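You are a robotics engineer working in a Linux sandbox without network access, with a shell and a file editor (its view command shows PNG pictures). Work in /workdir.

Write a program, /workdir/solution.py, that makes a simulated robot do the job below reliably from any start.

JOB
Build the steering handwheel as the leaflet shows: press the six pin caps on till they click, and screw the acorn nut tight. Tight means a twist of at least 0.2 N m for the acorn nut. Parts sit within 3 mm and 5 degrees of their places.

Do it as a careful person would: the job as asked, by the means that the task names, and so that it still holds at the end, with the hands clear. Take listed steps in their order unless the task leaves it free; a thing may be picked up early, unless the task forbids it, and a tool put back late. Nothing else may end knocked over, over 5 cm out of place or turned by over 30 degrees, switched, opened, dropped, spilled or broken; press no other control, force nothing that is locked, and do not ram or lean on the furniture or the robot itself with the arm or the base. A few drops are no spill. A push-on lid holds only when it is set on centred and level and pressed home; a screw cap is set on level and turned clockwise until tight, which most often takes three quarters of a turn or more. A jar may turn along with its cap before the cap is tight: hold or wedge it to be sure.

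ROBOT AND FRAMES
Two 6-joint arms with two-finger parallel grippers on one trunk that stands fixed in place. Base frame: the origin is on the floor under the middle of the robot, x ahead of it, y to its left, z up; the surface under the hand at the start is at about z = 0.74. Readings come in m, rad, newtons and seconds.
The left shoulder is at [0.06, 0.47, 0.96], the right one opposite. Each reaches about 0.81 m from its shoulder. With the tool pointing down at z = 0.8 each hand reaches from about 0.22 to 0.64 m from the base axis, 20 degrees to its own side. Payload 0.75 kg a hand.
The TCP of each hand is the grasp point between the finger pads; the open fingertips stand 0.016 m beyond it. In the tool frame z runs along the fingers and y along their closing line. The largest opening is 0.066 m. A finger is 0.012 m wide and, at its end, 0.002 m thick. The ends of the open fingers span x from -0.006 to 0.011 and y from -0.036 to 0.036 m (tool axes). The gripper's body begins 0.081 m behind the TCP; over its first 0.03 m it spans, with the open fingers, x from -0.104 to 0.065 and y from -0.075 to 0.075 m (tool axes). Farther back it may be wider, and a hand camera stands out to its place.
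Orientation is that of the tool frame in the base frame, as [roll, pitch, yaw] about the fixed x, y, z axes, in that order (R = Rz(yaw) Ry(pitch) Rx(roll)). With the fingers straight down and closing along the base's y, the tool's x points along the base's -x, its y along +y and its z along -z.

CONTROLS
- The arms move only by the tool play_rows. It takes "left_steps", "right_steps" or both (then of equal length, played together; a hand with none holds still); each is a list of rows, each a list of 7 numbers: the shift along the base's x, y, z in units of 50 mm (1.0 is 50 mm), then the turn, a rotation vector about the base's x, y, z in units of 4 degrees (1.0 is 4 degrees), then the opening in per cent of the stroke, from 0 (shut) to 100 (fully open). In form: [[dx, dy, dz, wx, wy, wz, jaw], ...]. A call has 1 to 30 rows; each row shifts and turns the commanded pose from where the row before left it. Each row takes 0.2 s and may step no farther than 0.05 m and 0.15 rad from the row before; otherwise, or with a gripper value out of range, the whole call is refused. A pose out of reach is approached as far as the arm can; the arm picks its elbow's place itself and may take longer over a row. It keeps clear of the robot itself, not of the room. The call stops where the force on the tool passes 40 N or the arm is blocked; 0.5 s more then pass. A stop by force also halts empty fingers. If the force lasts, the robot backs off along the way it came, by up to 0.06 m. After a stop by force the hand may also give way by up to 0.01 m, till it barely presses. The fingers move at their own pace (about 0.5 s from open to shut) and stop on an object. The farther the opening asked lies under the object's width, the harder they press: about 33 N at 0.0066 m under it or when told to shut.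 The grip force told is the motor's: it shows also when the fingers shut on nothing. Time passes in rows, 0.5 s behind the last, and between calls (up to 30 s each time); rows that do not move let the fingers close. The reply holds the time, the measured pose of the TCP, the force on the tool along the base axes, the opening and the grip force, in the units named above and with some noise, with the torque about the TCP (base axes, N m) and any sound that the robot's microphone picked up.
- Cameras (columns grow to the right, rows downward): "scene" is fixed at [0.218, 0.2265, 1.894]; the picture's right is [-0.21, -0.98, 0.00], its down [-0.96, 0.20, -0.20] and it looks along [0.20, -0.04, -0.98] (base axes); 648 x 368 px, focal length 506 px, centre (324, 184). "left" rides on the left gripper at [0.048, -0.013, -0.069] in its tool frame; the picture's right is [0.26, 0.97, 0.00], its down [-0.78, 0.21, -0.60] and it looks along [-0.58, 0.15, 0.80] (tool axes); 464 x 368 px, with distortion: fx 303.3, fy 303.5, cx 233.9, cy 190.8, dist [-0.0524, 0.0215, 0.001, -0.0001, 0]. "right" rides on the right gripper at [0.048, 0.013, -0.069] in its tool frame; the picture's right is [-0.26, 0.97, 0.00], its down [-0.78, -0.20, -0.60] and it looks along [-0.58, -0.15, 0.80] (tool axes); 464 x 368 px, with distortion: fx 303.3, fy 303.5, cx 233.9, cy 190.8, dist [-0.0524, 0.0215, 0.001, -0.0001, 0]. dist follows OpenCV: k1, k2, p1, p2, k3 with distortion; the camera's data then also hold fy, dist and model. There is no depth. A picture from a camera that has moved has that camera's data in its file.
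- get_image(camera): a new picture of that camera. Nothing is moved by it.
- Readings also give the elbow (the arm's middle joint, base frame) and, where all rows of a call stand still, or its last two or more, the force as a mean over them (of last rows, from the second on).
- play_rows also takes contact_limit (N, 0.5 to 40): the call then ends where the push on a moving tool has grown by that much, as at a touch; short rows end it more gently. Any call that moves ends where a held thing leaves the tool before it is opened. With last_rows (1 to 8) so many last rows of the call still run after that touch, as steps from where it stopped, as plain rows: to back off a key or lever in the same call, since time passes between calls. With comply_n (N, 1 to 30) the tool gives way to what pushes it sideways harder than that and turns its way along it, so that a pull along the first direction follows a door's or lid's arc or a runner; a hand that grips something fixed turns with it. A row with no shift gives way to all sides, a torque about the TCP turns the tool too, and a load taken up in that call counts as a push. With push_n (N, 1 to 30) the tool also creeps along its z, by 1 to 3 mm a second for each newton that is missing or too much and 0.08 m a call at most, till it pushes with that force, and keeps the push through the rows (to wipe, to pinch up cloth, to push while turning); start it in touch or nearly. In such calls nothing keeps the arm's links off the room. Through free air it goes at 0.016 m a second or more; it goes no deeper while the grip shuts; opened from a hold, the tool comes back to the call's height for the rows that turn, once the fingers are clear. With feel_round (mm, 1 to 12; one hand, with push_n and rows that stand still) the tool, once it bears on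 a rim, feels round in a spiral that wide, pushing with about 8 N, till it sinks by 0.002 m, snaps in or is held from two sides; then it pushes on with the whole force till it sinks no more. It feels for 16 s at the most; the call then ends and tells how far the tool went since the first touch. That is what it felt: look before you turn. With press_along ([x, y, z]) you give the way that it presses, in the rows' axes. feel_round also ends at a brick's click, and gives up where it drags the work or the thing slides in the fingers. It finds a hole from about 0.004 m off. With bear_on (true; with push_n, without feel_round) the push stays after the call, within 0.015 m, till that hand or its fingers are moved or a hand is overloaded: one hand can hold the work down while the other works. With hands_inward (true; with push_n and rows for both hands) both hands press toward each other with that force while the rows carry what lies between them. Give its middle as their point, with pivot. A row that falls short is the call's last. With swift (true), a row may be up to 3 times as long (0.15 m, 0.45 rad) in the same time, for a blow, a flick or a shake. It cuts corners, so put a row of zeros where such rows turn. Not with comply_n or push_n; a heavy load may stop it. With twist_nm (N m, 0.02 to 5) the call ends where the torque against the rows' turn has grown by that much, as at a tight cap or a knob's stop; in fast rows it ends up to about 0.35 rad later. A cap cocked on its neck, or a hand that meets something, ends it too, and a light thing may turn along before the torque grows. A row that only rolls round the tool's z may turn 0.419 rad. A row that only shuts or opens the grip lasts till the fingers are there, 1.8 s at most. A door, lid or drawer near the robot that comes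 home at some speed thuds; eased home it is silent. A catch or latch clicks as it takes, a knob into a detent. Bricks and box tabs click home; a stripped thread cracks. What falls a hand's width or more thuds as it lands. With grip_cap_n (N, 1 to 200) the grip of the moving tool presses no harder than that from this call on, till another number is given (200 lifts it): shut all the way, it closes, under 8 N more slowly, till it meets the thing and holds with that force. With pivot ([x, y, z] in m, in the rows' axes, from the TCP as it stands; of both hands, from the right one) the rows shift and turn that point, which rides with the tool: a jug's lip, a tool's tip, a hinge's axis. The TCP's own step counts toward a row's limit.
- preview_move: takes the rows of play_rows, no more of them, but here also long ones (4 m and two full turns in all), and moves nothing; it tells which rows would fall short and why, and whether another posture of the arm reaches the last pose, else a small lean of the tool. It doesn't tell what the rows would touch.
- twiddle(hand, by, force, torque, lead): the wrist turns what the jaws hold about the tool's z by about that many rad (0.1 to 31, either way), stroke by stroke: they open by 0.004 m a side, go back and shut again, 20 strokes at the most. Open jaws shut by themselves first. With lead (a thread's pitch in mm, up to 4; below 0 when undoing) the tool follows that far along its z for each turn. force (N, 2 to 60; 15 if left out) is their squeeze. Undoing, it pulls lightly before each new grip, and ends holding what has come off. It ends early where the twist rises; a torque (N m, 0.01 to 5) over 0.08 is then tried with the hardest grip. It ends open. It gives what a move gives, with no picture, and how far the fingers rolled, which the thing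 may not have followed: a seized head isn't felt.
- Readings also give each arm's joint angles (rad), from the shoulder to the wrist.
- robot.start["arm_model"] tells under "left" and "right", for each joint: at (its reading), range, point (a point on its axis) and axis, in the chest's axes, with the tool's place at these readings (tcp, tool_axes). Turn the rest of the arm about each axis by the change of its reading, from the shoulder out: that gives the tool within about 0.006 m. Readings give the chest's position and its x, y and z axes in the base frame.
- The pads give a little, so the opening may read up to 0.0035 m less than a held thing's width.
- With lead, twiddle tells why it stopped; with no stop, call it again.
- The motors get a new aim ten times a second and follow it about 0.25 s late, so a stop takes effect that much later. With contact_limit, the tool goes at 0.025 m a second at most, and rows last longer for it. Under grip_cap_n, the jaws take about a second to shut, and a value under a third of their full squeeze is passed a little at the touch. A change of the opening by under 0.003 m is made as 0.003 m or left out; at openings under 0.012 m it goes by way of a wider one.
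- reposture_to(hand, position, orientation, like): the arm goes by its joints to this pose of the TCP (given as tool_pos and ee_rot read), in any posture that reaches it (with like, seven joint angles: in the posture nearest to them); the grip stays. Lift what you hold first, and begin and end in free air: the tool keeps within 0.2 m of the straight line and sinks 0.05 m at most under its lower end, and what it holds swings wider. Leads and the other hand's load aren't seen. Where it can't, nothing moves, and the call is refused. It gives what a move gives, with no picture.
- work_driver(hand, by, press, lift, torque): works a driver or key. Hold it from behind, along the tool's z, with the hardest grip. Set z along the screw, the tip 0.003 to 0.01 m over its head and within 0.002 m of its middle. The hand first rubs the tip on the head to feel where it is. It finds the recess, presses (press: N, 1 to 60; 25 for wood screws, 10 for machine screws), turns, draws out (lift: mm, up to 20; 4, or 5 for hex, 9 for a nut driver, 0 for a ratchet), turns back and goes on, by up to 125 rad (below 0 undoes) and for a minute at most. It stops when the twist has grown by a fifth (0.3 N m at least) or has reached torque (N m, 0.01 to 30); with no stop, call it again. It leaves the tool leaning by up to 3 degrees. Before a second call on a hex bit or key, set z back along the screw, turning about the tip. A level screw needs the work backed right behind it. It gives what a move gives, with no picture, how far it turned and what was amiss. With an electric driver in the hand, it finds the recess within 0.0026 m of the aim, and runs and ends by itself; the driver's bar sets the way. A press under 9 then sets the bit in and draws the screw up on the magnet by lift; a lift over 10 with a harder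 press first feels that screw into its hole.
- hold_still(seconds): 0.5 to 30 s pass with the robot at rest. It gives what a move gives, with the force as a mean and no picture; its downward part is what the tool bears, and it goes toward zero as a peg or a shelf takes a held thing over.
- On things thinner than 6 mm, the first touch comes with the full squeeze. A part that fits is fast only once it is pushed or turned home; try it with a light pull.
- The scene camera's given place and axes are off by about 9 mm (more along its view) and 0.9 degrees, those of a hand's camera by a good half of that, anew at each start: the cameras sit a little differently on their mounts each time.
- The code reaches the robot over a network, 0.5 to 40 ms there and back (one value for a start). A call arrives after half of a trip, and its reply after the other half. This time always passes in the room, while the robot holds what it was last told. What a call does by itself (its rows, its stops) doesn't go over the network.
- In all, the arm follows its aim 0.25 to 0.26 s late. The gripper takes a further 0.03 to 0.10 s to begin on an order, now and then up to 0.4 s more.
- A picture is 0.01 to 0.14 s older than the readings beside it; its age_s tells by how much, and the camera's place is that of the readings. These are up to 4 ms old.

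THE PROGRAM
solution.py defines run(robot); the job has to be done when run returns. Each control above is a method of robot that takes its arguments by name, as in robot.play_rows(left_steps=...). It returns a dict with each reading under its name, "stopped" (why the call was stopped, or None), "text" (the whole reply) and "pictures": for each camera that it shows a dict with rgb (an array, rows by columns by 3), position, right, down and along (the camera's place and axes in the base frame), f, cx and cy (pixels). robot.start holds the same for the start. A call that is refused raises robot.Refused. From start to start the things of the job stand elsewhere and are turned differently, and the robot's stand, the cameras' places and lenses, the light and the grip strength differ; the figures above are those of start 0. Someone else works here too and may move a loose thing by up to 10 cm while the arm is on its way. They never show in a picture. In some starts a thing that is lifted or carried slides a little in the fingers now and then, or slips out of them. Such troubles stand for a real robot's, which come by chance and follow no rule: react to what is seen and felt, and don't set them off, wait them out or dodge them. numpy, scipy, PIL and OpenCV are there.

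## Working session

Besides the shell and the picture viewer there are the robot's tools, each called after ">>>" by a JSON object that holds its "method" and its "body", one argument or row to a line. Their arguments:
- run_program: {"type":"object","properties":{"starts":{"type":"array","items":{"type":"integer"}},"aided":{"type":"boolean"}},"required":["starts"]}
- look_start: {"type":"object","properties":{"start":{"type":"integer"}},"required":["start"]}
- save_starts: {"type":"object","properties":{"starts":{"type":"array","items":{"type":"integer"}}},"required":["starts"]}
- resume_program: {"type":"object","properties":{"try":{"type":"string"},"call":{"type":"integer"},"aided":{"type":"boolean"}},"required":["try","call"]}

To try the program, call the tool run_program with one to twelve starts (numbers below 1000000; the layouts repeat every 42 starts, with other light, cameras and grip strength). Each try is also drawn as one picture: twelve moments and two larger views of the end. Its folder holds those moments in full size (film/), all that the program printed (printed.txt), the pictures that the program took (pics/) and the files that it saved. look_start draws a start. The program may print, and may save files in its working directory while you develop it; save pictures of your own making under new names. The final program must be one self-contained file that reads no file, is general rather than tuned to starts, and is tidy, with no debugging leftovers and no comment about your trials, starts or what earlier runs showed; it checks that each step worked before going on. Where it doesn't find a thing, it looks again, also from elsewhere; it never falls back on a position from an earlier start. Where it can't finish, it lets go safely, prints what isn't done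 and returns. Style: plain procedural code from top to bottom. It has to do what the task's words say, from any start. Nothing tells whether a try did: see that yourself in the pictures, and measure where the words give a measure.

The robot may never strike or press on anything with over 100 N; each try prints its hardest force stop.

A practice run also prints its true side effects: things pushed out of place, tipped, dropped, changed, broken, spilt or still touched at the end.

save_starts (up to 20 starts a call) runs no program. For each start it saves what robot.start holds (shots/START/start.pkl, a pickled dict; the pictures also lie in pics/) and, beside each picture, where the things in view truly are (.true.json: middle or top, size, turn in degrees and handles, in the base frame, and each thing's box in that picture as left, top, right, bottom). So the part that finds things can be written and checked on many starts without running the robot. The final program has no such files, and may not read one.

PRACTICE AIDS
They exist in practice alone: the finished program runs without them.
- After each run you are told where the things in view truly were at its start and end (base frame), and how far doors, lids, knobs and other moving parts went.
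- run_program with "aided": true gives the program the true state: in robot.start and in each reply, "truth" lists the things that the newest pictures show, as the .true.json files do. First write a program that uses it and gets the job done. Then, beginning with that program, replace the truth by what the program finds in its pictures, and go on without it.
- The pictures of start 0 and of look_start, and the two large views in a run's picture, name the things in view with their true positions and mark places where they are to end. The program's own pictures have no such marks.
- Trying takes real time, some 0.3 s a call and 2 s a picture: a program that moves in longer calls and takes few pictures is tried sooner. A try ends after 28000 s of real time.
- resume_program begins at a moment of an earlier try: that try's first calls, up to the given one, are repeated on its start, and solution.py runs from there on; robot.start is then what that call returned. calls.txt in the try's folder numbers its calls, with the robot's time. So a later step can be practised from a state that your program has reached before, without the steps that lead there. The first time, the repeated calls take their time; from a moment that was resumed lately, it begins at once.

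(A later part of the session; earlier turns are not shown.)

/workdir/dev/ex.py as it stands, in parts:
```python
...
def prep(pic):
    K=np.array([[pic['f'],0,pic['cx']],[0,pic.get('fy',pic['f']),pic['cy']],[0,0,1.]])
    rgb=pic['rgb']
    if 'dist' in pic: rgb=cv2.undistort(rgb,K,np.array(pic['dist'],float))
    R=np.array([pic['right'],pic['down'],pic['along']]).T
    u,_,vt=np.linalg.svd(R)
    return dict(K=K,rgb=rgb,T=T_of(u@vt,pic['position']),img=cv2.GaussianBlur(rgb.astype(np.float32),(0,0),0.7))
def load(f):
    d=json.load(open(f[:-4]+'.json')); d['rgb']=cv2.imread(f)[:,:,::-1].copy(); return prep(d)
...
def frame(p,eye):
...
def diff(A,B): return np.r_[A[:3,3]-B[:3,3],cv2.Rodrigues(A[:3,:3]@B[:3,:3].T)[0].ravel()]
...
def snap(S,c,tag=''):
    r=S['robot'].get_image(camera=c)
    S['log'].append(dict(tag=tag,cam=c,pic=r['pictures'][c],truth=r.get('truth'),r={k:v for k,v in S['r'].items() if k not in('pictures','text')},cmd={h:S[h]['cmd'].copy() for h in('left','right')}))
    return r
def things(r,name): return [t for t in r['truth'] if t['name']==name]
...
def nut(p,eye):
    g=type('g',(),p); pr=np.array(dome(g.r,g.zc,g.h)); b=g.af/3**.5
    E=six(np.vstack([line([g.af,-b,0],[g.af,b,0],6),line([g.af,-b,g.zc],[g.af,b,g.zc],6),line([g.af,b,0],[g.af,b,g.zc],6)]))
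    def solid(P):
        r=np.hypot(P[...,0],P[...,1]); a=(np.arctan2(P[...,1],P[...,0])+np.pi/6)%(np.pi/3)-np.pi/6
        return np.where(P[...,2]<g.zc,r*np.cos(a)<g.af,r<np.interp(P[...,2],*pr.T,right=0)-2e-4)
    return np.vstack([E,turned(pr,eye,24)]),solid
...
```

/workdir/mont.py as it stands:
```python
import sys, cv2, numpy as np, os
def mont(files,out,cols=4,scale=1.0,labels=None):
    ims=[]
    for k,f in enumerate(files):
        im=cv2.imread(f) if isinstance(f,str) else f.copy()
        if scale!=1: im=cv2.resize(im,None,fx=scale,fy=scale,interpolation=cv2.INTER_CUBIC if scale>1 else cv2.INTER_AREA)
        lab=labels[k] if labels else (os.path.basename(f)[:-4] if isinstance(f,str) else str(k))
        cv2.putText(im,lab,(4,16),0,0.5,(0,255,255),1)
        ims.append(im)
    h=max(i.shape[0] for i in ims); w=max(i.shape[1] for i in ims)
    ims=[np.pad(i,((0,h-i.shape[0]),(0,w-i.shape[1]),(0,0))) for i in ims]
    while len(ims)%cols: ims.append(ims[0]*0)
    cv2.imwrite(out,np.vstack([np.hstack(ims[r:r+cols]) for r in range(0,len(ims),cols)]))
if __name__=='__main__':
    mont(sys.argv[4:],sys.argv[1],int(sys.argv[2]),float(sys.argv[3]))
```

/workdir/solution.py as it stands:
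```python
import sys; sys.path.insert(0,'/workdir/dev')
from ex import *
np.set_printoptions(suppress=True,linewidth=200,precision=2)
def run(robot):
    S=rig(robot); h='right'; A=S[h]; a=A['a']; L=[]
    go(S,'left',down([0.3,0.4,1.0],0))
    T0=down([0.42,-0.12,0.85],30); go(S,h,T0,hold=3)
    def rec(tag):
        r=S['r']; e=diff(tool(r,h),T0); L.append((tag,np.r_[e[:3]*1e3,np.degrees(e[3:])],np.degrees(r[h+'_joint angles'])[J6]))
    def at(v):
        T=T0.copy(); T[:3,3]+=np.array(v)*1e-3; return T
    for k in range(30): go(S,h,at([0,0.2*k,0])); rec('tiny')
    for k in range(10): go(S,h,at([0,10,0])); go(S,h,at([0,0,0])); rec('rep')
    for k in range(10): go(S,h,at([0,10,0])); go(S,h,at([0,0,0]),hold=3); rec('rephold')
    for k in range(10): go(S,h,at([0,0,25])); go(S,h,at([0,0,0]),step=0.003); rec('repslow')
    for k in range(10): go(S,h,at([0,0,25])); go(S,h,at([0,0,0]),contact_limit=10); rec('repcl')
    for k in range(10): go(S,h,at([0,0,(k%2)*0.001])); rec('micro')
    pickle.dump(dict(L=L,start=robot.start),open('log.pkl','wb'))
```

```bash
mkdir -p /workdir/dev/src; cd /workdir/dev; cat > src/00_head.py <<'E'
"""Builds the steering handwheel: spokes, face ring, pin caps, hub plate and acorn nut.

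The hand cameras find the parts by fitting their outlines. Views of the wheel frame also
calibrate the arms, whose readings are off by some degrees. Poses are 4 x 4 matrices,
lengths are in metres, and the state of the work is kept in the dict `job`.
"""
import cv2
import numpy as np

HANDS = ("left", "right")
TABLE = 0.74
DEG = np.pi / 180
SIXTH = np.pi / 3

# The parts. Heights count from a part's underside.
RIM_IN, RIM_OUT, RIM_TOP = 0.0923, 0.125, 0.0256
SLOT_HALF, SLOT_FLOOR = 0.0096, 0.008
PIN_CIRCLE, PIN_RADIUS, PIN_TOP = 0.1088, 0.003, 0.0432
HUB_RADIUS, BOSS_RADIUS, STUD_RADIUS, STUD_TOP = 0.04, 0.016, 0.005, 0.0535
RIB_HALF, RIB_TOP = 0.0046, 0.0064
SPOKE_SIDE, HOLE_RADIUS = 0.0176, 0.00355
SPOKE_FOOT, SPOKE_BLOCK, SPOKE_END = (-0.0912, -0.067), (-0.0193, 0.0193), 0.0758
RING_HEIGHT, STRIPES = 0.008, ((0.094, 0.097), (0.121, 0.1235))
PLATE_FLANGE, PLATE_HEIGHT, PLATE_HOLE = 0.004, 0.016, 0.0057
CAP_RADIUS, CAP_WALL, CAP_HEIGHT = 0.008, 0.009, 0.0155
NUT_FLAT, NUT_WALL, NUT_DOME, NUT_HEIGHT = 0.013, 0.014, 0.0125, 0.026

# The robot.
JOINTS = [0, 1, 3, 4, 5, 6]
STROKE = 0.066
TIP = np.array([0.0036, 0.0, 0.0145])
TOOL_LENGTH, WRIST_REACH = 0.2, 0.595
SLACK = np.array([0.05, 0.65, 0.28, 0.15, 0.18, 0.18]) * DEG
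STIFFNESS = np.array([43.0, 130.0, 110.0, 10.0, 37.0, 10.0])
E
cat > src/10_geometry.py <<'E'


# ---------------------------------------------------------------- geometry

def pose(rotation, position):
    matrix = np.eye(4)
    matrix[:3, :3], matrix[:3, 3] = rotation, position
    return matrix


def inverse(matrix):
    return pose(matrix[:3, :3].T, -matrix[:3, :3].T @ matrix[:3, 3])


def rotation(vector):
    return cv2.Rodrigues(np.array(vector, float))[0]


def rotation_vector(matrix):
    skew = (matrix - matrix.T)[[2, 0, 1], [1, 2, 0]] / 2
    sine = np.linalg.norm(skew)
    return skew * np.arctan2(sine, (np.trace(matrix) - 1) / 2) / max(sine, 1e-15)


def nearest_rotation(columns):
    left, _, right = np.linalg.svd(np.array(columns, float).T)
    return left @ right


def twist(vector):
    """The pose made of a shift and a rotation vector."""
    return pose(rotation(vector[3:]), vector[:3])


def untwist(matrix):
    return np.r_[matrix[:3, 3], rotation_vector(matrix[:3, :3])]


def level(x=0.0, y=0.0, z=0.0, yaw=0.0):
    return twist([x, y, z, 0, 0, yaw])


def yaw_of(matrix):
    return np.arctan2(matrix[1, 0], matrix[0, 0])


def wrapped(angle, period=2 * np.pi):
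    return (angle + period / 2) % period - period / 2


def heading(angle):
    return np.array([np.cos(angle), np.sin(angle)])


def bearing(vector):
    return np.arctan2(vector[1], vector[0])


def placed(matrix, points):
    return points @ matrix[:3, :3].T + matrix[:3, 3]


def gap(goal, start):
    """The shift and turn, in the base's axes, that lead from one pose to another."""
    return np.r_[goal[:3, 3] - start[:3, 3], rotation_vector(goal[:3, :3] @ start[:3, :3].T)]


def displaced(matrix, step):
    return pose(rotation(step[3:]) @ matrix[:3, :3], matrix[:3, 3] + step[:3])


def raised(matrix, height):
    return level(z=height) @ matrix


def pointing(tip, yaw, lean=0.0):
    """The tool pose with the fingertips at tip and the camera looking toward yaw.

    With lean, the wrist lies back from the tips and the fingers slant toward yaw.
    """
    axes = rotation([0, 0, yaw]) @ rotation([0, -lean, 0]) @ np.diag([-1.0, 1.0, -1.0])
    return pose(axes, np.array(tip) - axes @ TIP)
E
cat > src/20_arm.py <<'E'


# ---------------------------------------------------------------- arms

def new_arm(start, hand):
    """The model and state of an arm. Its true joint angles are its readings plus "bias"."""
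    model, chest = start["arm_model"][hand], np.array(start["chest position"])
    axes = np.array(model["axis"])[JOINTS]
    points = np.array(model["point"])[JOINTS] + chest
    home = pose(nearest_rotation(model["tool_axes"]), np.array(model["tcp"]) + chest)
    angles = np.array(model["at"])[JOINTS]
    given = inverse(home) @ camera_pose(start["pictures"][hand])
    return {"axes": axes / np.linalg.norm(axes, axis=1)[:, None], "points": points,
            "home": home, "home_angles": angles, "limits": np.array(model["range"])[JOINTS],
            "shoulder": points[1], "angles": angles, "bias": np.zeros(6),
            "given_mount": given, "mount": given, "pictures": 1,
            "command": home, "droop": np.zeros(6), "slack": np.zeros(6),
            "jaw": STROKE, "width": STROKE, "held": None}


def forward(arm, angles):
    """The tool's pose at these joint angles, and its Jacobian."""
    chain, axes, points = np.eye(4), [], []
    for axis, point, turn in zip(arm["axes"], arm["points"], angles - arm["home_angles"]):
        axes.append(chain[:3, :3] @ axis)
        points.append(placed(chain, point))
        turned = rotation(axis * turn)
        chain = chain @ pose(turned, point - turned @ point)
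    tool = chain @ arm["home"]
    return tool, np.vstack([np.cross(axes, tool[:3, 3] - np.array(points)).T, np.array(axes).T])


def joint_angles(arm, goal, seed=None):
    """The joint angles, elbow up, that bring the tool to a pose or as near as they can."""
    if seed is None:
        out = bearing(wrist_of(goal) - arm["shoulder"])
        side = np.sign(arm["axes"][0, 2])
        seed = np.array([side * out, 0.4, 1.2, 0.0, 1.4, side * wrapped(out - bearing(-goal[:2, 0]))])
    angles, weights = seed.copy(), np.array([1, 1, 1, 0.2, 0.2, 0.2])
    for _ in range(30):
        tool, jacobian = forward(arm, angles)
        error, jacobian = gap(goal, tool) * weights, jacobian * weights[:, None]
        if np.linalg.norm(error) < 1e-5:
            break
        step = np.linalg.solve(jacobian.T @ jacobian + 1e-6 * np.eye(6), jacobian.T @ error)
        angles += step * min(1, 0.4 / np.abs(step).max())
        angles[2] = max(angles[2], 0.22)
    return angles


def wrist_of(tool):
    return tool[:3, 3] - TOOL_LENGTH * tool[:3, 2]


def stretch(arm, tool):
    return np.linalg.norm(wrist_of(tool) - arm["shoulder"])


def reaches(arm, tool):
    if not 0.16 < stretch(arm, tool) < WRIST_REACH:
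        return False
    angles = joint_angles(arm, tool)
    read, margin = angles - arm["bias"], 4 * DEG
    within = (read > arm["limits"][:, 0] + margin) & (read < arm["limits"][:, 1] - margin)
    return within.all() and np.linalg.norm(gap(tool, forward(arm, angles)[0])) < 1e-3


def tool_pose(arm):
    """Where the tool truly is."""
    return forward(arm, arm["angles"] + arm["bias"])[0]


def take_readings(job, reply):
    job["reply"] = reply
    for hand in HANDS:
        arm = job[hand]
        roll, pitch, yaw = reply[hand + "_ee_rot"]
        axes = rotation([0, 0, yaw]) @ rotation([0, pitch, 0]) @ rotation([roll, 0, 0])
        seed = np.array(reply[hand + "_joint angles"])[JOINTS]
        arm["angles"] = joint_angles(arm, pose(axes, reply[hand + "_tool_pos"]), seed)
        arm["width"] = reply[hand + "_width"]


def note_droop(arm):
    """Notes how far the command lies from where the tool has come to rest in free air."""
    arm["droop"] = gap(arm["command"], forward(arm, arm["angles"] + SLACK * arm["slack"])[0])


def play(job, hand, commands, pause=0, **options):
    """Sends commanded poses as rows, then still rows. Returns why it stopped, or None."""
    arm, steps = job[hand], []
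    for command in commands:
        step = gap(command, arm["command"])
        count = int(max(np.linalg.norm(step[:3]) / 0.049, np.linalg.norm(step[3:]) / 0.147)) + 1
        steps += [step / count] * count
        arm["command"] = command
    steps += [np.zeros(6)] * pause
    jaw = float(np.clip(100 * arm["jaw"] / STROKE, 0, 100))
    rows = [np.r_[step[:3] / 0.05, step[3:] / (4 * DEG), jaw].tolist() for step in steps]
    for first in range(0, len(rows), 30):
        reply = job["robot"].play_rows(**{hand + "_steps": rows[first:first + 30]}, **options)
        take_readings(job, reply)
        if reply["stopped"]:
            arm["command"] = forward(arm, arm["angles"])[0]
            arm["droop"], arm["slack"] = np.zeros(6), np.zeros(6)
            return reply["stopped"]
    return None


def move(job, hand, goal, step=0.03, free=True, force=(0, 0, 0), pause=0):
    """Moves the tool straight to a true pose, taking up the slack of the joints.

    A move that may touch something is not free. With force, the command goes as far
    beyond the goal as the soft joints need to push with it.
    """
    arm = job[hand]
    first, last = arm["angles"], joint_angles(arm, goal) - arm["bias"]
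    start, (end, jacobian) = forward(arm, first)[0], forward(arm, last)
    count = int(max(np.linalg.norm(gap(end, start)[:3]) / step, np.abs(last - first).max() / 0.12)) + 1
    bend = jacobian[:3].T @ np.array(force, float) / STIFFNESS
    angles, commands = first, []
    for share in np.arange(1, count + 1) / count:
        between = first + share * (last - first)
        target = pose(forward(arm, between)[0][:3, :3], start[:3, 3] + share * (end[:3, 3] - start[:3, 3]))
        following = joint_angles(arm, target, between)
        arm["slack"] = np.clip(arm["slack"] + (following - angles) / (0.04 * DEG), -1, 1)
        angles = following
        commands.append(displaced(forward(arm, angles + SLACK * arm["slack"] + share * bend)[0], arm["droop"]))
    stopped = play(job, hand, commands, pause)
    if free and not stopped:
        note_droop(arm)
    return stopped


def settle(job, hand, goal, within=0.0005, tries=5):
    """Moves to a pose in free air and corrects until the tool is there."""
    for _ in range(tries):
        stopped = move(job, hand, goal, step=0.015)
        error = np.abs(gap(goal, tool_pose(job[hand])))
        if stopped or max(np.hypot(*error[:2]), error[2] / 3, 0.1 * error[3:].max()) < within:
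            break
    return stopped


def set_jaw(job, hand, opening, **options):
    job[hand]["jaw"] = opening
    play(job, hand, [], pause=3, **options)
    return job[hand]["width"]
E
cat > src/30_shapes.py <<'E'


# ---------------------------------------------------------------- shapes of the parts
# An outline is an array of edge points: position, direction, and shade. The shade is 1 or -1
# where it is known that the edge's right or left side, seen from above, is the brighter.

def line(start, end, count):
    start, along = np.array(start, float), np.subtract(end, start)
    points = start + (np.arange(count)[:, None] + 0.5) / count * along
    return np.c_[points, np.tile(along / np.linalg.norm(along), (count, 1)), np.zeros(count)]


def arc(radius, z, count, span=(0, 2 * np.pi), x=0.0, shade=0):
    cos, sin = heading(span[0] + (np.arange(count) + 0.5) / count * (span[1] - span[0]))
    ones = np.ones(count)
    return np.c_[x + radius * cos, radius * sin, z * ones, -sin, cos, 0 * ones, shade * ones]


def placed_edges(matrix, edges):
    return np.c_[placed(matrix, edges[:, :3]), edges[:, 3:6] @ matrix[:3, :3].T, edges[:, 6]]


def sixfold(edges):
    return np.vstack([placed_edges(level(yaw=k * SIXTH), np.vstack(edges)) for k in range(6)])


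def block(ends, count):
    half, edges = SPOKE_SIDE / 2, []
    for z in (0, SPOKE_SIDE):
        edges += [line([ends[0], y, z], [ends[1], y, z], count) for y in (-half, half)]
        edges += [line([x, -half, z], [x, half, z], 6) for x in ends]
    return edges + [line([x, y, 0], [x, y, SPOKE_SIDE], 5) for x in ends for y in (-half, half)]


def turned(profile, eye, count, at=np.eye(4)):
    """The two sides, seen from eye, of a body turned about z. Profile rows are (z, radius)."""
    profile, eye = np.array(profile), placed(inverse(at), eye)
    steps = np.diff(profile, axis=0)
    lengths = np.r_[0, np.cumsum(np.hypot(*steps.T))]
    spots = (np.arange(count) + 0.5) / count * lengths[-1]
    z, radius = (np.interp(spots, lengths, column) for column in profile.T)
    slope = (steps[:, 1] / steps[:, 0])[np.searchsorted(lengths, spots) - 1]
    cosine = (radius - slope * (z - eye[2])) / np.hypot(*eye[:2])
    sides = []
    for sign in (-1, 1):
        cos, sin = heading(bearing(eye) + sign * np.arccos(np.clip(cosine, -1, 1)))
        points = np.c_[radius * cos, radius * sin, z]
        along = np.cross(np.c_[cos, sin, -slope], points - eye)
        along /= np.linalg.norm(along, axis=1)[:, None]
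        sides.append(np.c_[points, along, np.zeros(count)][np.abs(cosine) < 1])
    return placed_edges(at, np.vstack(sides))


def dome(radius, base, top):
    return [(base + (top - base) * np.sin(a), radius * np.cos(a)) for a in np.linspace(0, np.pi / 2, 12)]


def inside_turned(profile, z, radius):
    return radius < np.interp(z, *np.array(profile).T, left=0, right=0) - 0.0003


def folded(points):
    """Radius, and x, |y| and z within the nearest of six sectors."""
    radius = np.hypot(points[:, 0], points[:, 1])
    x, y = radius * heading(wrapped(bearing(points.T), SIXTH))
    return radius, x, np.abs(y), points[:, 2]


def frame_sector():
    edges = [arc(BOSS_RADIUS, RIM_TOP, 5, (0, SIXTH))]
    for radius, count in ((RIM_IN, 20), (RIM_OUT, 24), (HUB_RADIUS, 7)):
        cut = np.arcsin(SLOT_HALF / radius)
        edges += [arc(radius, RIM_TOP, count, (cut, SIXTH - cut)), arc(radius, SLOT_FLOOR, 4, (-cut, cut))]
    edges += [arc(radius, 0, 14, (0, SIXTH)) for radius in (RIM_IN, RIM_OUT)]
    inner, outer, hub = np.sqrt(np.square([RIM_IN, RIM_OUT, HUB_RADIUS]) - SLOT_HALF ** 2)
    for y in (-SLOT_HALF, SLOT_HALF):
        for z, count in ((RIM_TOP, 10), (SLOT_FLOOR, 5)):
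            edges += [line([inner, y, z], [outer, y, z], count), line([BOSS_RADIUS, y, z], [hub, y, z], count - 2)]
        edges += [line([x, y, SLOT_FLOOR], [x, y, RIM_TOP], 5) for x in (inner, outer, hub)]
    return edges + [line([HUB_RADIUS, y, RIB_TOP], [RIM_IN, y, RIB_TOP], 12) for y in (-RIB_HALF, RIB_HALF)]


FRAME_EDGES = sixfold(frame_sector())
RING_EDGES = sixfold([arc(radius, z, 14, (0, SIXTH)) for radius in (RIM_IN, RIM_OUT) for z in (0, RING_HEIGHT)]
                     + [arc(radius, RING_HEIGHT, 14, (0, SIXTH), shade=shade)
                        for stripe in STRIPES for radius, shade in zip(stripe, (1, -1))]
                     + [arc(HOLE_RADIUS, RING_HEIGHT, 16, x=PIN_CIRCLE, shade=1)])
SPOKE_EDGES = np.vstack(block(SPOKE_FOOT, 8) + block(SPOKE_BLOCK, 12) + [arc(HOLE_RADIUS, SPOKE_SIDE, 20, shade=1)])
SPOKE_AXIS = twist([0, 0, SPOKE_SIDE / 2, 0, np.pi / 2, 0])
SPOKE_WAIST = [(-0.067, 0.007), (-0.0193, 0.007)]
SPOKE_HANDLE = [(0.0193, 0.007), (0.072, 0.0065), (SPOKE_END, 0.002)]
PLATE_EDGES = np.vstack([arc(HUB_RADIUS, z, 60) for z in (0, PLATE_FLANGE)]
                        + [arc(BOSS_RADIUS, z, 30) for z in (PLATE_FLANGE, PLATE_HEIGHT)]
                        + [arc(PLATE_HOLE, PLATE_HEIGHT, 20)])
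CAP_PROFILE = [(0, CAP_RADIUS)] + dome(CAP_RADIUS, CAP_WALL, CAP_HEIGHT)
NUT_PROFILE = dome(NUT_DOME, NUT_WALL, NUT_HEIGHT)
NUT_EDGE = NUT_FLAT / np.sqrt(3)
NUT_EDGES = sixfold([line([NUT_FLAT, -NUT_EDGE, z], [NUT_FLAT, NUT_EDGE, z], 6) for z in (0, NUT_WALL)]
                    + [line([NUT_FLAT, NUT_EDGE, 0], [NUT_FLAT, NUT_EDGE, NUT_WALL], 6)])


def post(radius, foot, top, eye, at):
    sides = turned([(foot, radius), (top - 0.002, radius)], eye, 12, at)
    return np.vstack([sides, placed_edges(at, arc(radius - 0.001, top, 10))])


def outline(kind, eye):
    """All edges of a part, in its own frame, for a camera at eye."""
    if kind == "frame":
        pins = [post(PIN_RADIUS, SLOT_FLOOR + 0.004, PIN_TOP, eye, level(*PIN_CIRCLE * heading(k * SIXTH)))
                for k in range(6)]
        return np.vstack([FRAME_EDGES, post(STUD_RADIUS, RIM_TOP + 0.002, STUD_TOP, eye, np.eye(4))] + pins)
    if kind == "spoke":
        return np.vstack([SPOKE_EDGES] + [turned(side, eye, 14, SPOKE_AXIS) for side in (SPOKE_WAIST, SPOKE_HANDLE)])
    if kind == "plate":
        return np.vstack([PLATE_EDGES, turned([(PLATE_FLANGE, BOSS_RADIUS), (PLATE_HEIGHT, BOSS_RADIUS)], eye, 5)])
    if kind == "cap":
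        return np.vstack([arc(CAP_RADIUS, 0, 40), turned(CAP_PROFILE, eye, 30)])
    if kind == "nut":
        return np.vstack([NUT_EDGES, turned(NUT_PROFILE, eye, 20)])
    return RING_EDGES


def inside(kind, points):
    """Which points, in a part's own frame, lie inside it."""
    if kind == "spoke":
        x, y, z = points[:, 0], np.abs(points[:, 1]), np.abs(points[:, 2] - SPOKE_SIDE / 2)
        square = ((x > SPOKE_FOOT[0]) & (x < SPOKE_FOOT[1])) | (np.abs(x) < SPOKE_BLOCK[1])
        return np.where(square, np.maximum(y, z) < SPOKE_SIDE / 2,
                        inside_turned(SPOKE_WAIST + SPOKE_HANDLE, x, np.hypot(y, z)))
    radius, x, y, z = folded(points)
    rim = (radius > RIM_IN) & (radius < RIM_OUT)
    if kind == "frame":
        slotted = (rim | (radius < HUB_RADIUS)) & (z < np.where(y > SLOT_HALF, RIM_TOP, SLOT_FLOOR))
        pins = (np.hypot(x - PIN_CIRCLE, y) < PIN_RADIUS - 0.0002) & (z < PIN_TOP)
        middle = z < np.where(radius < STUD_RADIUS - 0.0002, STUD_TOP, RIM_TOP)
        return slotted | pins | (middle & (radius < BOSS_RADIUS)) | ((radius < RIM_IN) & (y < RIB_HALF) & (z < RIB_TOP))
    if kind == "plate":
        return (radius < HUB_RADIUS) & (z < np.where(radius < BOSS_RADIUS - 0.0002, PLATE_HEIGHT, PLATE_FLANGE))
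    if kind == "cap":
        return inside_turned(CAP_PROFILE, z, radius)
    if kind == "nut":
        return np.where(z < NUT_WALL, x < NUT_FLAT, inside_turned(NUT_PROFILE, z, radius))
    return rim & (z < RING_HEIGHT)


# Half length, half width and height of a box round each part.
BOUNDS = {"frame": (RIM_OUT, RIM_OUT, STUD_TOP), "ring": (RIM_OUT, RIM_OUT, RING_HEIGHT),
          "spoke": (-SPOKE_FOOT[0], SPOKE_SIDE / 2, SPOKE_SIDE), "plate": (HUB_RADIUS, HUB_RADIUS, PLATE_HEIGHT),
          "cap": (CAP_RADIUS, CAP_RADIUS, CAP_HEIGHT), "nut": (2 * NUT_EDGE, 2 * NUT_EDGE, NUT_HEIGHT)}

# A finger in the tool frame, y counted from its pad: the blade and the bulge at its root.
FINGER_BLADE = np.array([[8.9, 0, 14.8], [-1.3, 0, 14.2], [8.9, 1.5, 14.8], [-1.3, 1.5, 14.2],
                         [30, 4.5, -50], [22.5, 29, -50], [-24, 6, -50], [-24, 29, -50]]) / 1000
FINGER_ROOT = np.array([[30, 5, -50], [37, 6, -59], [30, 34, -50], [36, 34, -59], [0, 6, -56], [0, 34, -56]]) / 1000
FINGER_EDGES = np.vstack([line([0.0093, 0.0007, 0.0131], [0.0162, 0.0149, -0.02], 20),
                          line([-0.0019, 0.0001, 0.0119], [-0.0167, 0.00425, -0.03], 20),
                          line([0.0074, 0.00017, 0.01476], [-0.0002, -0.00006, 0.01419], 10)])


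def both_fingers(points, width):
    """Points of a finger, moved to each of the two fingers at this opening."""
    shifted = points + np.eye(points.shape[1])[1] * width / 2
    return shifted, shifted * [1, -1, 1, 1, -1, 1, 1][:points.shape[1]]
E
cat > src/40_vision.py <<'E'


# ---------------------------------------------------------------- fitting outlines to pictures

def camera_pose(picture):
    return pose(nearest_rotation([picture["right"], picture["down"], picture["along"]]), picture["position"])


def project(view, points):
    """The pixels of points given in the camera's frame."""
    lens = view["lens"]
    return points[..., :2] / np.maximum(points[..., 2:], 0.003) * lens[[0, 1], [0, 1]] + lens[:2, 2]


def look(job, hand):
    """Takes a picture with a hand's camera and returns it as a view."""
    arm, picture = job[hand], job["robot"].get_image(camera=hand)["pictures"][hand]
    lens = np.array([[picture["f"], 0, picture["cx"]], [0, picture.get("fy", picture["f"]), picture["cy"]], [0, 0, 1]])
    rgb = cv2.undistort(picture["rgb"], lens, np.array(picture.get("dist", np.zeros(5)), float))
    # Both readings are a little noisy; their mean tells where the robot takes the camera to sit.
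    arm["pictures"] += 1
    given = inverse(forward(arm, arm["angles"])[0]) @ camera_pose(picture)
    arm["given_mount"] = displaced(arm["given_mount"], gap(given, arm["given_mount"]) / arm["pictures"])
    angles = joint_angles(arm, camera_pose(picture) @ inverse(arm["given_mount"]), arm["angles"])
    view = {"hand": hand, "lens": lens, "angles": (angles + arm["angles"]) / 2, "width": arm["width"],
            "image": cv2.GaussianBlur(rgb.astype(np.float32), (0, 0), 0.7)}
    return located(job, view)


def located(job, view):
    """Gives a view its camera's pose and the mask of what the fingers leave open."""
    arm = job[view["hand"]]
    view["tool"] = forward(arm, view["angles"] + arm["bias"])[0]
    view["pose"] = view["tool"] @ arm["mount"]
    hidden = np.zeros(view["image"].shape[:2], np.uint8)
    for corners in both_fingers(FINGER_BLADE, view["width"]) + both_fingers(FINGER_ROOT, view["width"]):
        pixels = project(view, placed(inverse(arm["mount"]), corners))
        cv2.fillConvexPoly(hidden, cv2.convexHull(np.round(pixels).astype(np.int32)), 1)
    hidden[[0, -1]], hidden[:, [0, -1]] = 1, 1
    view["open"] = 1 - cv2.dilate(hidden, np.ones((7, 7)))
    return view


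def sample(image, pixels, mode=cv2.INTER_LINEAR):
    """The image at a two-dimensional array of pixels; zero outside it."""
    pixels = np.clip(pixels, -10, 2000).astype(np.float32)
    return cv2.remap(image, pixels[..., 0], pixels[..., 1], mode)


def in_sight(view, points, things):
    """Which points of the room the view shows, not hidden by the fingers or these things."""
    seen = placed(inverse(view["pose"]), points)
    shown = (seen[:, 2] > 0.02) & (sample(view["open"], project(view, seen)[None], cv2.INTER_NEAREST)[0] > 0)
    rays = view["pose"][:3, 3] - points[shown]
    steps = np.r_[np.arange(0.001, 0.012, 0.001), np.arange(0.012, 0.11, 0.0025)]
    trail = points[shown, None] + steps[:, None] * (rays / np.linalg.norm(rays, axis=1)[:, None])[:, None]
    blocked = np.zeros(trail.shape[:2], bool)
    for thing in things:
        local = placed(inverse(thing["pose"]), trail)
        near = (np.abs(local) < BOUNDS[thing["kind"]]).all(2) & (local[..., 2] > 0)
        blocked[near] |= inside(thing["kind"], local[near])
    shown[shown] = ~blocked.any(1)
    return shown


def visible_edges(view, group, others=()):
    """The edges that the view shows of a group of things, in the frame of its first."""
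    eye = view["pose"][:3, 3]
    edges = np.vstack([placed_edges(thing["pose"], outline(thing["kind"], placed(inverse(thing["pose"]), eye)))
                       for thing in group])
    edges = edges[in_sight(view, edges[:, :3], list(group) + list(others))]
    return placed_edges(inverse(group[0]["pose"]), edges)


def edge_pixels(view, seen, edges):
    """The pixels of edge points and the normals there, for a pose in the camera's frame."""
    pixels = project(view, placed(seen, edges[:, :3]))
    along = project(view, placed(seen, edges[:, :3] + 1e-4 * edges[:, 3:6])) - pixels
    return pixels, np.c_[-along[:, 1], along[:, 0]] / (np.linalg.norm(along, axis=1)[:, None] + 1e-12)


def find_edges(view, pixels, normals, shades, reach):
    """How far along each normal the likeliest edge lies, and its contrast."""
    offsets = np.arange(-reach - 1, reach + 1.01, 0.5)
    across = pixels[:, None] + offsets[:, None] * normals[:, None]
    sideways = 1.5 * np.c_[-normals[:, 1], normals[:, 0]][:, None]
    profile = sum(sample(view["image"], across + k * sideways) for k in (-1, 0, 1)) / 3
    change = profile[:, 2:] - profile[:, :-2]
    contrast = np.linalg.norm(change, axis=2)
    peaks = (contrast[:, 1:-1] >= contrast[:, :-2]) & (contrast[:, 1:-1] > contrast[:, 2:])
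    peaks &= change[:, 1:-1, 1] * shades[:, None] >= 0
    peaks &= sample(view["open"], across[:, 2:-2], cv2.INTER_NEAREST) > 0
    score = peaks * np.sqrt(contrast[:, 1:-1]) * np.exp(-(offsets[2:-2] / reach) ** 2)
    rows, best = np.arange(len(pixels)), score.argmax(1) + 1
    before, peak, after = (contrast[rows, best + k] for k in (-1, 0, 1))
    offset = offsets[best + 1] + 0.25 * (before - after) / np.minimum(before - 2 * peak + after, -1e-6)
    return offset, np.where(score.max(1) > 0, peak, 0)


def refine(view, seen, edges, spread, step, reaches):
    """Moves edges onto the picture's, from a step off the expected pose and held to it by spread."""
    for reach in reaches:
        pixels, normals = edge_pixels(view, seen @ twist(step), edges)
        offset, contrast = find_edges(view, pixels, normals, edges[:, 6], reach)
        wanted = (pixels * normals).sum(1) + offset
        for _ in range(3):
            current = seen @ twist(step)
            points = placed(current, edges[:, :3])
            error = (project(view, points) * normals).sum(1) - wanted
            pull = normals * view["lens"][0, 0] / points[:, 2:]
            pull = np.c_[pull, -(pull * points[:, :2]).sum(1) / points[:, 2]] @ current[:3, :3]
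            jacobian = np.c_[pull, np.cross(edges[:, :3], pull)]
            weight = np.clip(contrast / 15 - 0.2, 0, 1) / (1 + (error / (0.25 * reach)) ** 2) ** 2
            weight /= (0.35 * reach) ** 2
            information = jacobian.T @ (jacobian * weight[:, None])
            step = step - np.linalg.solve(information + np.diag(spread ** -2),
                                          jacobian.T @ (weight * error) + step / spread ** 2)
    return step, information, (np.abs(error) < 0.8) & (contrast > 4)


def likely_steps(view, seen, edges, spread, count):
    """A few steps off the expected pose that lay the edges on strong edges of the picture."""
    edges, chance = edges[::len(edges) // 120 + 1], np.random.default_rng(0)
    steps = np.zeros((1, 6))
    for scale, blur in ((1.0, 2.5), (0.3, 1.5)):
        soft = cv2.GaussianBlur(view["image"], (0, 0), blur)
        slopes = [cv2.Sobel(soft, cv2.CV_32F, *order) * view["open"][..., None] for order in ((1, 0), (0, 1))]
        steps = np.vstack([steps, np.resize(steps, (400, 6)) + chance.normal(size=(400, 6)) * spread * scale])
        normals = edge_pixels(view, seen, edges)[1]
        pixels = np.array([project(view, placed(seen @ twist(step), edges[:, :3])) for step in steps])
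        change = sum(sample(slope, pixels) * normals[:, k, None] for k, slope in enumerate(slopes))
        score = np.sqrt(np.linalg.norm(change, axis=2)).mean(1)
        steps = steps[np.argsort(-score)[:8]]
    return list(steps[:count])


def fit_edges(view, expected, edges, spread):
    """Fits edges, given in the frame of an expected pose, which may be off by spread along its axes.

    Returns the pose, what the picture tells of it, and the number and share of matched points.
    """
    if len(edges) < 12:
        return {"pose": expected, "information": np.zeros((6, 6)), "matched": 0, "share": 0.0}
    seen, spread = inverse(view["pose"]) @ expected, np.maximum(spread, 1e-6)
    starts = [np.zeros(6)] + likely_steps(view, seen, edges, spread, 3)
    results = [refine(view, seen, edges, spread, step, (5, 4, 3, 2, 2)) for step in starts]
    step, information, matched = max(results, key=lambda r: r[2].sum() - 0.5 * np.sum((r[0] / spread) ** 2))
    return {"pose": expected @ twist(step), "information": information,
            "matched": int(matched.sum()), "share": float(matched.mean())}


def fit(view, group, spread, others=()):
    """Fits a rigid group of things, then again with the edges that show at the pose found."""
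    expected, spread = group[0]["pose"], np.array(spread, float)
    rough = fit_edges(view, expected, visible_edges(view, group, others), spread)
    shift = rough["pose"] @ inverse(expected)
    edges = visible_edges(view, [{**thing, "pose": shift @ thing["pose"]} for thing in group], others)
    if min(len(edges), rough["matched"]) < 12:
        return {**rough, "matched": 0, "share": 0.0}
    step, information, matched = refine(view, inverse(view["pose"]) @ expected, edges, np.maximum(spread, 1e-6),
                                        untwist(inverse(expected) @ rough["pose"]), (4, 3, 2, 2))
    return {"pose": expected @ twist(step), "information": information,
            "matched": int(matched.sum()), "share": float(matched.mean())}
E
cat > build.py <<'E'
import glob, sys
src=''.join(open(f).read() for f in sorted(glob.glob('/workdir/dev/src/*.py')))
open('/workdir/dev/lib.py','w').write(src)
if len(sys.argv)>1:
    if sys.argv[1]=='final': open('/workdir/solution.py','w').write(src)
    else: open('/workdir/solution.py','w').write("import sys; sys.path.insert(0,'/workdir/dev')\n"+open(sys.argv[1]).read())
print(len(src.splitlines()),'lines')
E
python build.py; cat > t19.py <<'E'
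import sys; sys.path[:0]=['/workdir/dev','/workdir']
from lib import *
import pickle,time
np.set_printoptions(suppress=True,linewidth=200,precision=3)
d=pickle.load(open('/workdir/runs/005_start1/log.pkl','rb'))
for h in HANDS:
    a=new_arm(d['start'],h); print(a['axes'][0],a['shoulder'])
    t=time.time()
    for e in [e for e in d['log'] if e['cam']==h][5:9]:
        print(joint_angles(a,e['cmd'][h]),np.array(e['r'][h+'_joint angles'])[JOINTS],reaches(a,e['cmd'][h]))
    print(time.time()-t)
    print([int(reaches(a,pointing([.4,0,.75],y*DEG))) for y in range(0,360,5)])
E
python t19.py
```

```text
591 lines
[ 0.  0. -1.] [0.06 0.47 0.96]
[1.046 0.88  0.674 0.001 1.588 0.633] [1.045 0.862 0.705 0.01  1.571 0.634] True
[0.965 1.053 0.508 0.003 1.628 0.071] [0.96  1.052 0.506 0.021 1.637 0.072] False
[ 0.892  0.692  0.996  0.031  1.48  -0.698] [ 0.887  0.728  0.972  0.047  1.513 -0.698] True
[ 0.937  0.777  0.925 -0.     1.44  -0.523] [ 0.929  0.775  0.929  0.023  1.466 -0.539] True
0.006396770477294922
[1, 1, 1, 1, 1, 1, 1, 1, 1, 1, 1, 1, 1, 1, 1, 1, 1, 1, 1, 1, 1, 1, 1, 1, 0, 0, 0, 1, 1, 1, 1, 1, 1, 1, 1, 1, 1, 1, 1, 1, 1, 1, 1, 1, 1, 1, 1, 1, 1, 1, 1, 1, 1, 1, 1, 1, 1, 1, 1, 1, 1, 1, 1, 1, 1, 1, 1, 1, 1, 1, 1, 1]
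[0. 0. 1.] [ 0.06 -0.47  0.96]
[ 0.669  0.547  1.436  0.074  1.113 -0.996] [ 0.665  0.546  1.443  0.091  1.126 -1.005] True
[ 0.519  0.621  1.077  0.086  1.459 -1.756] [ 0.517  0.634  1.066  0.094  1.491 -1.752] True
[ 0.559  0.435  1.509 -0.001  1.198 -0.851] [ 0.546  0.459  1.504  0.021  1.215 -0.873] True
[ 0.571  0.43   1.478 -0.001  1.234 -0.918] [ 0.56   0.457  1.48   0.017  1.25  -0.93 ] True
0.005777120590209961
[1, 1, 1, 1, 1, 1, 1, 1, 1, 1, 1, 1, 1, 1, 1, 1, 1, 1, 1, 1, 1, 1, 1, 1, 1, 1, 1, 1, 1, 1, 1, 1, 1, 1, 1, 1, 1, 1, 1, 1, 1, 1, 1, 1, 1, 1, 0, 0, 0, 1, 1, 1, 1, 1, 1, 1, 1, 1, 1, 1, 1, 1, 1, 1, 1, 1, 1, 1, 1, 1, 1, 1]
```

```bash
cd /workdir/dev; python - <<'E'
import re
s=open('src/40_vision.py').read()
old=s[s.index('def fit_edges('):s.index('def fit(view')]
new='''def fit_edges(view, expected, edges, spread):
    """Fits edges, given in the frame of an expected pose, which may be off by spread along its axes.

    Returns the pose, what the picture tells of it, and the number and share of matched points.
    """
    if len(edges) < 12:
        return {"pose": expected, "information": np.zeros((6, 6)), "matched": 0, "share": 0.0}
    seen, spread = inverse(view["pose"]) @ expected, np.maximum(spread, 1e-6)
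    starts = [np.zeros(6)] + likely_steps(view, seen, edges, spread, 3)
    schedules = [(5, 4, 3, 2, 2)] + [(12, 10, 8, 6, 5, 4, 3, 2, 2)] * int(spread.max() > 0.02)
    results = [refine(view, seen, edges, spread, step, reaches) for step in starts for reaches in schedules]
    step, information, matched = max(results, key=lambda r: r[2].sum() - 0.5 * np.sum((r[0] / spread) ** 2))
    return {"pose": expected @ twist(step), "information": information,
            "matched": int(matched.sum()), "share": float(matched.mean())}


'''
open('src/40_vision.py','w').write(s.replace(old,new))
E
cat > src/50_colour.py <<'E'


# ---------------------------------------------------------------- the table seen from above

CELL = 0.002
AREA = np.array([0.1, -0.8])
GRID = AREA + CELL * np.stack(np.meshgrid(np.arange(400), np.arange(800), indexing="ij"), -1)


def tints(view):
    """How coloured, how brassy and how bright each pixel is, next to the grey mat."""
    if "tints" not in view:
        logs = np.log(view["image"] + 4)
        red, yellow, light = logs[..., 0] - logs[..., 1], logs[..., 1] - logs[..., 2], logs[..., 1]
        mat = (view["open"] > 0) & (light > np.percentile(light[view["open"] > 0], 40))
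        mat &= red + yellow < np.percentile((red + yellow)[mat], 60)
        red, yellow, light = (plane - np.median(plane[mat]) for plane in (red, yellow, light))
        view["tints"] = np.dstack([np.clip((red + yellow - 0.15) / 0.2, 0, 1),
                                   np.clip((yellow - 1.6 * red - 0.05) / 0.15, 0, 1) * (red + yellow > 0.25),
                                   light]).astype(np.float32)
    return view["tints"]


def from_above(view, height):
    """The view's tints laid on the grid at a height over the table, and which cells it shows."""
    seen = placed(inverse(view["pose"]), np.dstack([GRID, np.full(GRID.shape[:2], TABLE + height)]))
    pixels = project(view, seen)
    steep = view["pose"][2, 3] - TABLE - height > 0.45 * np.linalg.norm(seen, axis=2)
    shown = sample(view["open"], pixels, cv2.INTER_NEAREST) * (steep & (seen[..., 2] > 0.02))
    return sample(tints(view), pixels), shown.astype(np.float32)


def band(inner, outer):
    """A ring of cells."""
    size = int(outer / CELL) + 1
    radius = CELL * np.hypot(*np.mgrid[-size:size + 1, -size:size + 1])
    return ((radius >= inner) & (radius <= outer)).astype(np.float32)


def mean_over(plane, shown, stencil, least=0.5):
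    """The mean under a stencil at each cell; NaN where too little of it is shown."""
    cover = cv2.filter2D(shown, -1, stencil, borderType=cv2.BORDER_CONSTANT)
    total = cv2.filter2D(plane * shown, -1, stencil, borderType=cv2.BORDER_CONSTANT)
    return np.where(cover > least * stencil.sum(), total / np.maximum(cover, 1e-6), np.nan)


def peaks(score, least, apart):
    """The cells, best first, where a score peaks above least."""
    score, found = np.nan_to_num(score, nan=-1.0), []
    while score.max() > least and len(found) < 12:
        found.append(np.unravel_index(score.argmax(), score.shape))
        score[np.linalg.norm(GRID - GRID[found[-1]], axis=2) < apart] = -1
    return found


def rim_score(planes, shown):
    """How much each cell looks like the middle of a wooden rim."""
    coloured = planes[..., 0]
    return (mean_over(coloured, shown, band(RIM_IN + 0.005, RIM_OUT - 0.005), 0.35)
            - mean_over(coloured, shown, band(RIM_OUT + 0.006, RIM_OUT + 0.02), 0.25) / 2
            - mean_over(coloured, shown, band(0.05, RIM_IN - 0.008), 0.35) / 2)


def spot_frame(view):
    """The rough pose of the wheel frame, by its rim, brass hub and ribs; None if not in view."""
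    planes, shown = from_above(view, 0.018)
    hub = mean_over(planes[..., 1], shown, band(0, HUB_RADIUS - 0.005))
    found = peaks(rim_score(planes, shown) + np.minimum(hub, 0.6), 0.8, 1.0)
    if not found:
        return None
    middle, eye = np.r_[GRID[found[0]], TABLE + 0.018], view["pose"][:3, 3]
    offsets = GRID - (middle + (middle - eye) * 0.012 / (eye[2] - middle[2]))[:2] @ np.eye(2)
    planes, shown = from_above(view, RIB_TOP)
    offsets = GRID - middle[:2]
    ribs = planes[..., 1] * shown * (np.abs(np.linalg.norm(offsets, axis=2) - 0.068) < 0.018)
    return level(*middle[:2], TABLE, np.angle(np.sum(ribs * np.exp(6j * bearing(offsets.T).T))) / 6)
E
python - <<'E'
s=open('/workdir/dev/src/50_colour.py').read()
s=s.replace('''    middle, eye = np.r_[GRID[found[0]], TABLE + 0.018], view["pose"][:3, 3]
    offsets = GRID - (middle + (middle - eye) * 0.012 / (eye[2] - middle[2]))[:2] @ np.eye(2)
    planes, shown = from_above(view, RIB_TOP)
    offsets = GRID - middle[:2]
''','''    middle = GRID[found[0]]
    planes, shown = from_above(view, RIB_TOP)
    offsets = GRID - middle
''').replace('level(*middle[:2], TABLE','level(*middle, TABLE')
open('/workdir/dev/src/50_colour.py','w').write(s)
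E
cat > src/55_calibration.py <<'E'


# ---------------------------------------------------------------- calibration

BIAS_SPREAD = np.array([1.5, 1.0, 1.2, 4.0, 2.5, 2.5]) * DEG
MOUNT_SPREAD = np.array([0.005] * 3 + [0.5 * DEG] * 3)
MODEL_NOISE = np.array([0.0004] * 3 + [0.1 * DEG] * 3)
PLANAR = [0, 1, 5]


def whitener(information, noise):
    """Scales the errors of a fitted pose, which also has this noise of its own, to unit size."""
    covariance = np.linalg.inv(information / 4 + np.eye(6)) + np.diag(noise ** 2)
    return np.linalg.inv(np.linalg.cholesky(covariance))


def note_sighting(job, view, found, target):
    """Keeps a fitted pose of the fingers, or of the frame at the place with this number."""
    noise = MODEL_NOISE * (1, 1, 1, 3, 3, 3) if target == "fingers" else MODEL_NOISE
    job["sightings"].append({"hand": view["hand"], "angles": view["angles"], "target": target,
                             "seen": inverse(view["pose"]) @ found["pose"],
                             "scale": whitener(found["information"], noise)})


def sighting_error(job, sighting, size):
    """How far a sighting is from the calibration, and how that changes with its unknowns."""
    arm, first = job[sighting["hand"]], 12 * HANDS.index(sighting["hand"])
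    tool, jacobian = forward(arm, sighting["angles"] + arm["bias"])
    camera = tool @ arm["mount"]
    found, slopes = camera @ sighting["seen"], np.zeros((6, size))
    motions = [(first + 6, camera, np.kron(np.eye(2), camera[:3, :3]))]
    if sighting["target"] == "fingers":
        target = tool
    else:
        target = job["places"][sighting["target"]]
        slopes[PLANAR, 24 + 3 * sighting["target"] + np.arange(3)] = -1
        motions.append((first, tool, jacobian))
    for column, origin, motion in motions:
        shift = motion[:3] + np.cross(motion[3:].T, found[:3, 3] - origin[:3, 3]).T
        slopes[:, column:column + 6] = np.vstack([target[:3, :3].T @ shift, target[:3, :3].T @ motion[3:]])
    return sighting["scale"] @ untwist(inverse(target) @ found), sighting["scale"] @ slopes


def calibrate(job):
    """Fits the joints' bias, the cameras' mounts and the frame's places to all sightings."""
    places = job["places"]
    spread = np.r_[BIAS_SPREAD, MOUNT_SPREAD, BIAS_SPREAD, MOUNT_SPREAD, np.ones(3 * len(places))]
    for tolerance in (1e3, 1e3, 30, 8, 4, 4):
        known = [np.r_[job[hand]["bias"], untwist(inverse(job[hand]["given_mount"]) @ job[hand]["mount"])]
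                 for hand in HANDS]
        matrix, vector = np.diag(spread ** -2), np.r_[known[0], known[1], np.zeros(3 * len(places))] / spread ** 2
        for sighting in job["sightings"]:
            error, slopes = sighting_error(job, sighting, len(spread))
            weight = 1 / (1 + error @ error / tolerance ** 2)
            matrix, vector = matrix + weight * slopes.T @ slopes, vector + weight * slopes.T @ error
        step = -np.linalg.solve(matrix, vector)
        for hand, own in zip(HANDS, step[:24].reshape(2, 12)):
            job[hand]["bias"] = job[hand]["bias"] + own[:6]
            job[hand]["mount"] = job[hand]["mount"] @ twist(own[6:])
        for number, (x, y, yaw) in enumerate(step[24:].reshape(-1, 3)):
            places[number] = places[number] @ level(x, y, 0, yaw)


def sight_fingers(job, view):
    """Fits the fingers' outline, which tells where the camera sits on the hand."""
    bare = {**view, "open": np.pad(np.ones_like(view["open"][4:-4, 4:-4]), 4)}
    edges = np.vstack(both_fingers(FINGER_EDGES, view["width"]))
    found = fit_edges(bare, view["tool"], edges, np.array([0.005] * 3 + [1.2 * DEG] * 3))
    if found["share"] > 0.6:
        note_sighting(job, view, found, "fingers")
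        calibrate(job)
    return found["share"] > 0.6


def sight_frame(job, view):
    """Fits the frame, where it is expected or else where its colours show it, and calibrates."""
    places, wide = job["places"], (0.005, 0.005, 0.008, 2.5 * DEG, 2.5 * DEG, 2.5 * DEG)
    for guess in places[-1:] + [spot_frame(view)]:
        if guess is None:
            continue
        if places:
            guess = guess @ level(yaw=SIXTH * round(wrapped(yaw_of(places[-1]) - yaw_of(guess)) / SIXTH))
        found = fit(view, [{"kind": "frame", "pose": guess}], wide)
        if found["share"] > 0.66 and found["matched"] > 250:
            if not places:
                places.append(guess)
            note_sighting(job, view, found, len(places) - 1)
            calibrate(job)
            return True
    return False
E
python build.py; cat > dbg.py <<'E'
"""debug helpers"""
import sys; sys.path[:0]=['/workdir/dev','/workdir']
import lib, pickle, numpy as np, cv2
from lib import *
from mont import mont
np.set_printoptions(suppress=True,linewidth=200,precision=2)
def mm(v): return np.r_[np.array(v[:3])*1e3,np.degrees(v[3:])]
def overlay(view,group,others=(),zoom=True,n=368):
    e=visible_edges(view,group,others); uv=project(view,placed(inverse(view['pose'])@group[0]['pose'],e[:,:3]))
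    im=np.clip(view['image'][:,:,::-1],0,255).astype(np.uint8); M=np.eye(3)[:2]; size=im.shape[1::-1]
    if zoom and len(uv):
        lo,hi=uv.min(0),uv.max(0); c=(lo+hi)/2; r=min(max((hi-lo).max()*.6,25),230); s=n/2/r
        M=np.array([[s,0,n/2-s*c[0]],[0,s,n/2-s*c[1]]]); size=(n,n)
    im=cv2.warpAffine(im,M,size,flags=cv2.INTER_CUBIC)
    for u in uv: cv2.circle(im,tuple(np.round(M@np.r_[u,1]).astype(int)),0 if M[0,0]<1.5 else 1,(0,255,0),-1)
    return im
def picture(view):
    im=np.clip(view['image'][:,:,::-1],0,255).astype(np.uint8).copy()
    cv2.drawContours(im,cv2.findContours(view['open'],cv2.RETR_LIST,cv2.CHAIN_APPROX_NONE)[0],-1,(255,0,255),1)
    return im
class Fake:
    def get_image(s,camera): return {'pictures':{camera:s.pic}}
def truth_pose(t):
    yaw=np.radians(t['yaw']); T=level(*t['centre'][:2],t['foot_top_z'][0],yaw)
    return T@level(0.0077) if t['name']=='wheel spoke' else T
E
cat > t20.py <<'E'
from dbg import *
import time
ims=[]
for s in (1,8,9,19):
    d=pickle.load(open(f'/workdir/runs/005_start{s}/log.pkl','rb')); R=Fake()
    job={'robot':R,'sightings':[],'places':[],**{h:new_arm(d['start'],h) for h in HANDS}}; o=''; t=time.time()
    for e in d['log']:
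        R.pic=e['pic']; take_readings(job,e['r']); v=look(job,e['cam'])
        if e['tag']=='jaw':
            if v['width']>.03: o+='F' if sight_fingers(job,v) else 'f'
            if s==9 and e['cam']=='left': ims.append(picture(located(job,v)))
        else: o+='W' if sight_frame(job,v) else '.'
    tr=[t for t in d['start']['truth'] if t['name']=='wheel frame'][0]
    print(s,o,'%.1fs'%(time.time()-t)); print(' place',job['places'][0][:2,3]*1e3,tr['centre'],np.degrees(wrapped(yaw_of(job['places'][0])-np.radians(tr['yaw']),SIXTH)).round(2))
    for h in HANDS: print(' ',h,np.degrees(job[h]['bias']),mm(gap(job[h]['mount'],job[h]['given_mount'])),np.array([np.linalg.norm(sighting_error(job,x,27)[0]) for x in job['sightings'] if x['hand']==h]).round(1))
mont(ims[:4],'/workdir/tmp/a.png',4)
E
python t20.py
```

```text
757 lines
1 FFFWWWWWWWWWWWWWWWWWWFFFWWWWWWWWWWWWWWWWWW 16.3s
 place [469.71 -80.16] [0.475, -0.08, 0.767] -0.4
  left [ 1.29  0.2   0.33 -3.23  0.15  2.32] [-5.27 -2.86 -3.05 -0.56  0.27 -0.82] [0.7 1.  0.6 1.  2.7 0.9 2.5 7.1 3.8 2.3 1.9 3.2 1.3 2.8 1.8 4.4 2.  4.8 1.7 2.5 1.7]
  right [-1.08  0.36 -0.37  2.25  2.65  0.14] [ 1.52 -3.58 -2.5  -0.51  0.14  0.05] [0.7 1.3 0.7 4.2 3.3 1.2 3.8 1.5 2.6 1.4 2.3 1.7 3.5 5.  1.9 3.5 2.1 2.7 2.7 2.7 5. ]
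8 FFFWWWWWWWWWWWWWWWWWWFFFWWWWWWWWWWWWWWWWWW 16.0s
 place [531.36 -35.49] [0.53, -0.04, 0.767] 0.69
  left [ 0.92  0.53 -0.66 -3.65  1.03 -3.27] [ 6.6  -7.46 -5.06  0.27  0.46 -0.67] [0.8 1.6 0.8 1.2 1.5 1.1 1.1 1.1 1.6 0.7 2.2 0.6 0.5 1.5 1.2 1.2 1.5 1.  1.2 1.  1.5]
  right [ 1.68  0.08  0.4  -3.2  -2.84 -1.38] [-5.65 -5.97 -0.44 -0.31 -0.86  0.27] [1.5 1.3 1.5 2.2 1.  1.4 2.1 2.1 2.  1.7 1.6 1.9 1.3 2.4 1.9 2.4 2.4 2.1 2.4 2.4 1.2]
9 FFFWWWWWWWWWWWWWWWWWWFFFWWWWWWWWWWWWWWWWWW 14.4s
 place [526.75  14.15] [0.525, 0.02, 0.767] -0.51
  left [-1.52 -0.26  0.32  5.38 -1.51  1.21] [ 2.61  1.57 -8.62 -0.68 -0.21  0.53] [1.  1.  0.9 0.8 1.5 1.  2.  1.5 0.8 1.3 1.3 1.  1.7 1.5 0.8 0.8 1.7 0.8 1.  1.1 0.8]
  right [-0.57  0.12  0.14 -0.67  1.    2.04] [ 4.49 -2.24 -2.4   0.14 -0.15  0.08] [1.1 1.2 0.9 1.1 1.2 3.  9.4 0.6 2.  1.3 1.3 1.1 1.7 1.2 0.7 0.9 2.  0.9 2.1 2.2 0.5]
19 FFFWWWWWWWWWWWWWWWWWWFFFWWWWWWWWWWWWWWWWWW 14.2s
 place [431.82 -15.19] [0.428, -0.017, 0.767] -0.06
  left [-0.17 -0.05  0.26 -0.19 -0.81 -2.66] [-4.01 -0.84  2.73 -0.2   0.34 -0.56] [1.3 1.7 1.4 1.5 0.8 0.6 1.6 1.2 0.6 1.1 1.4 1.1 0.9 1.3 0.7 1.3 1.7 1.5 2.3 1.2 0.6]
  right [-1.56 -0.31  0.36  4.42 -1.12 -2.19] [ 0.85 -3.31 -1.   -0.03 -0.71  0.3 ] [1.3 1.7 1.4 1.5 1.8 1.3 3.2 1.4 2.  1.1 1.3 1.6 1.3 1.4 1.7 1.4 1.5 0.9 0.8 1.6 1.9]
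```

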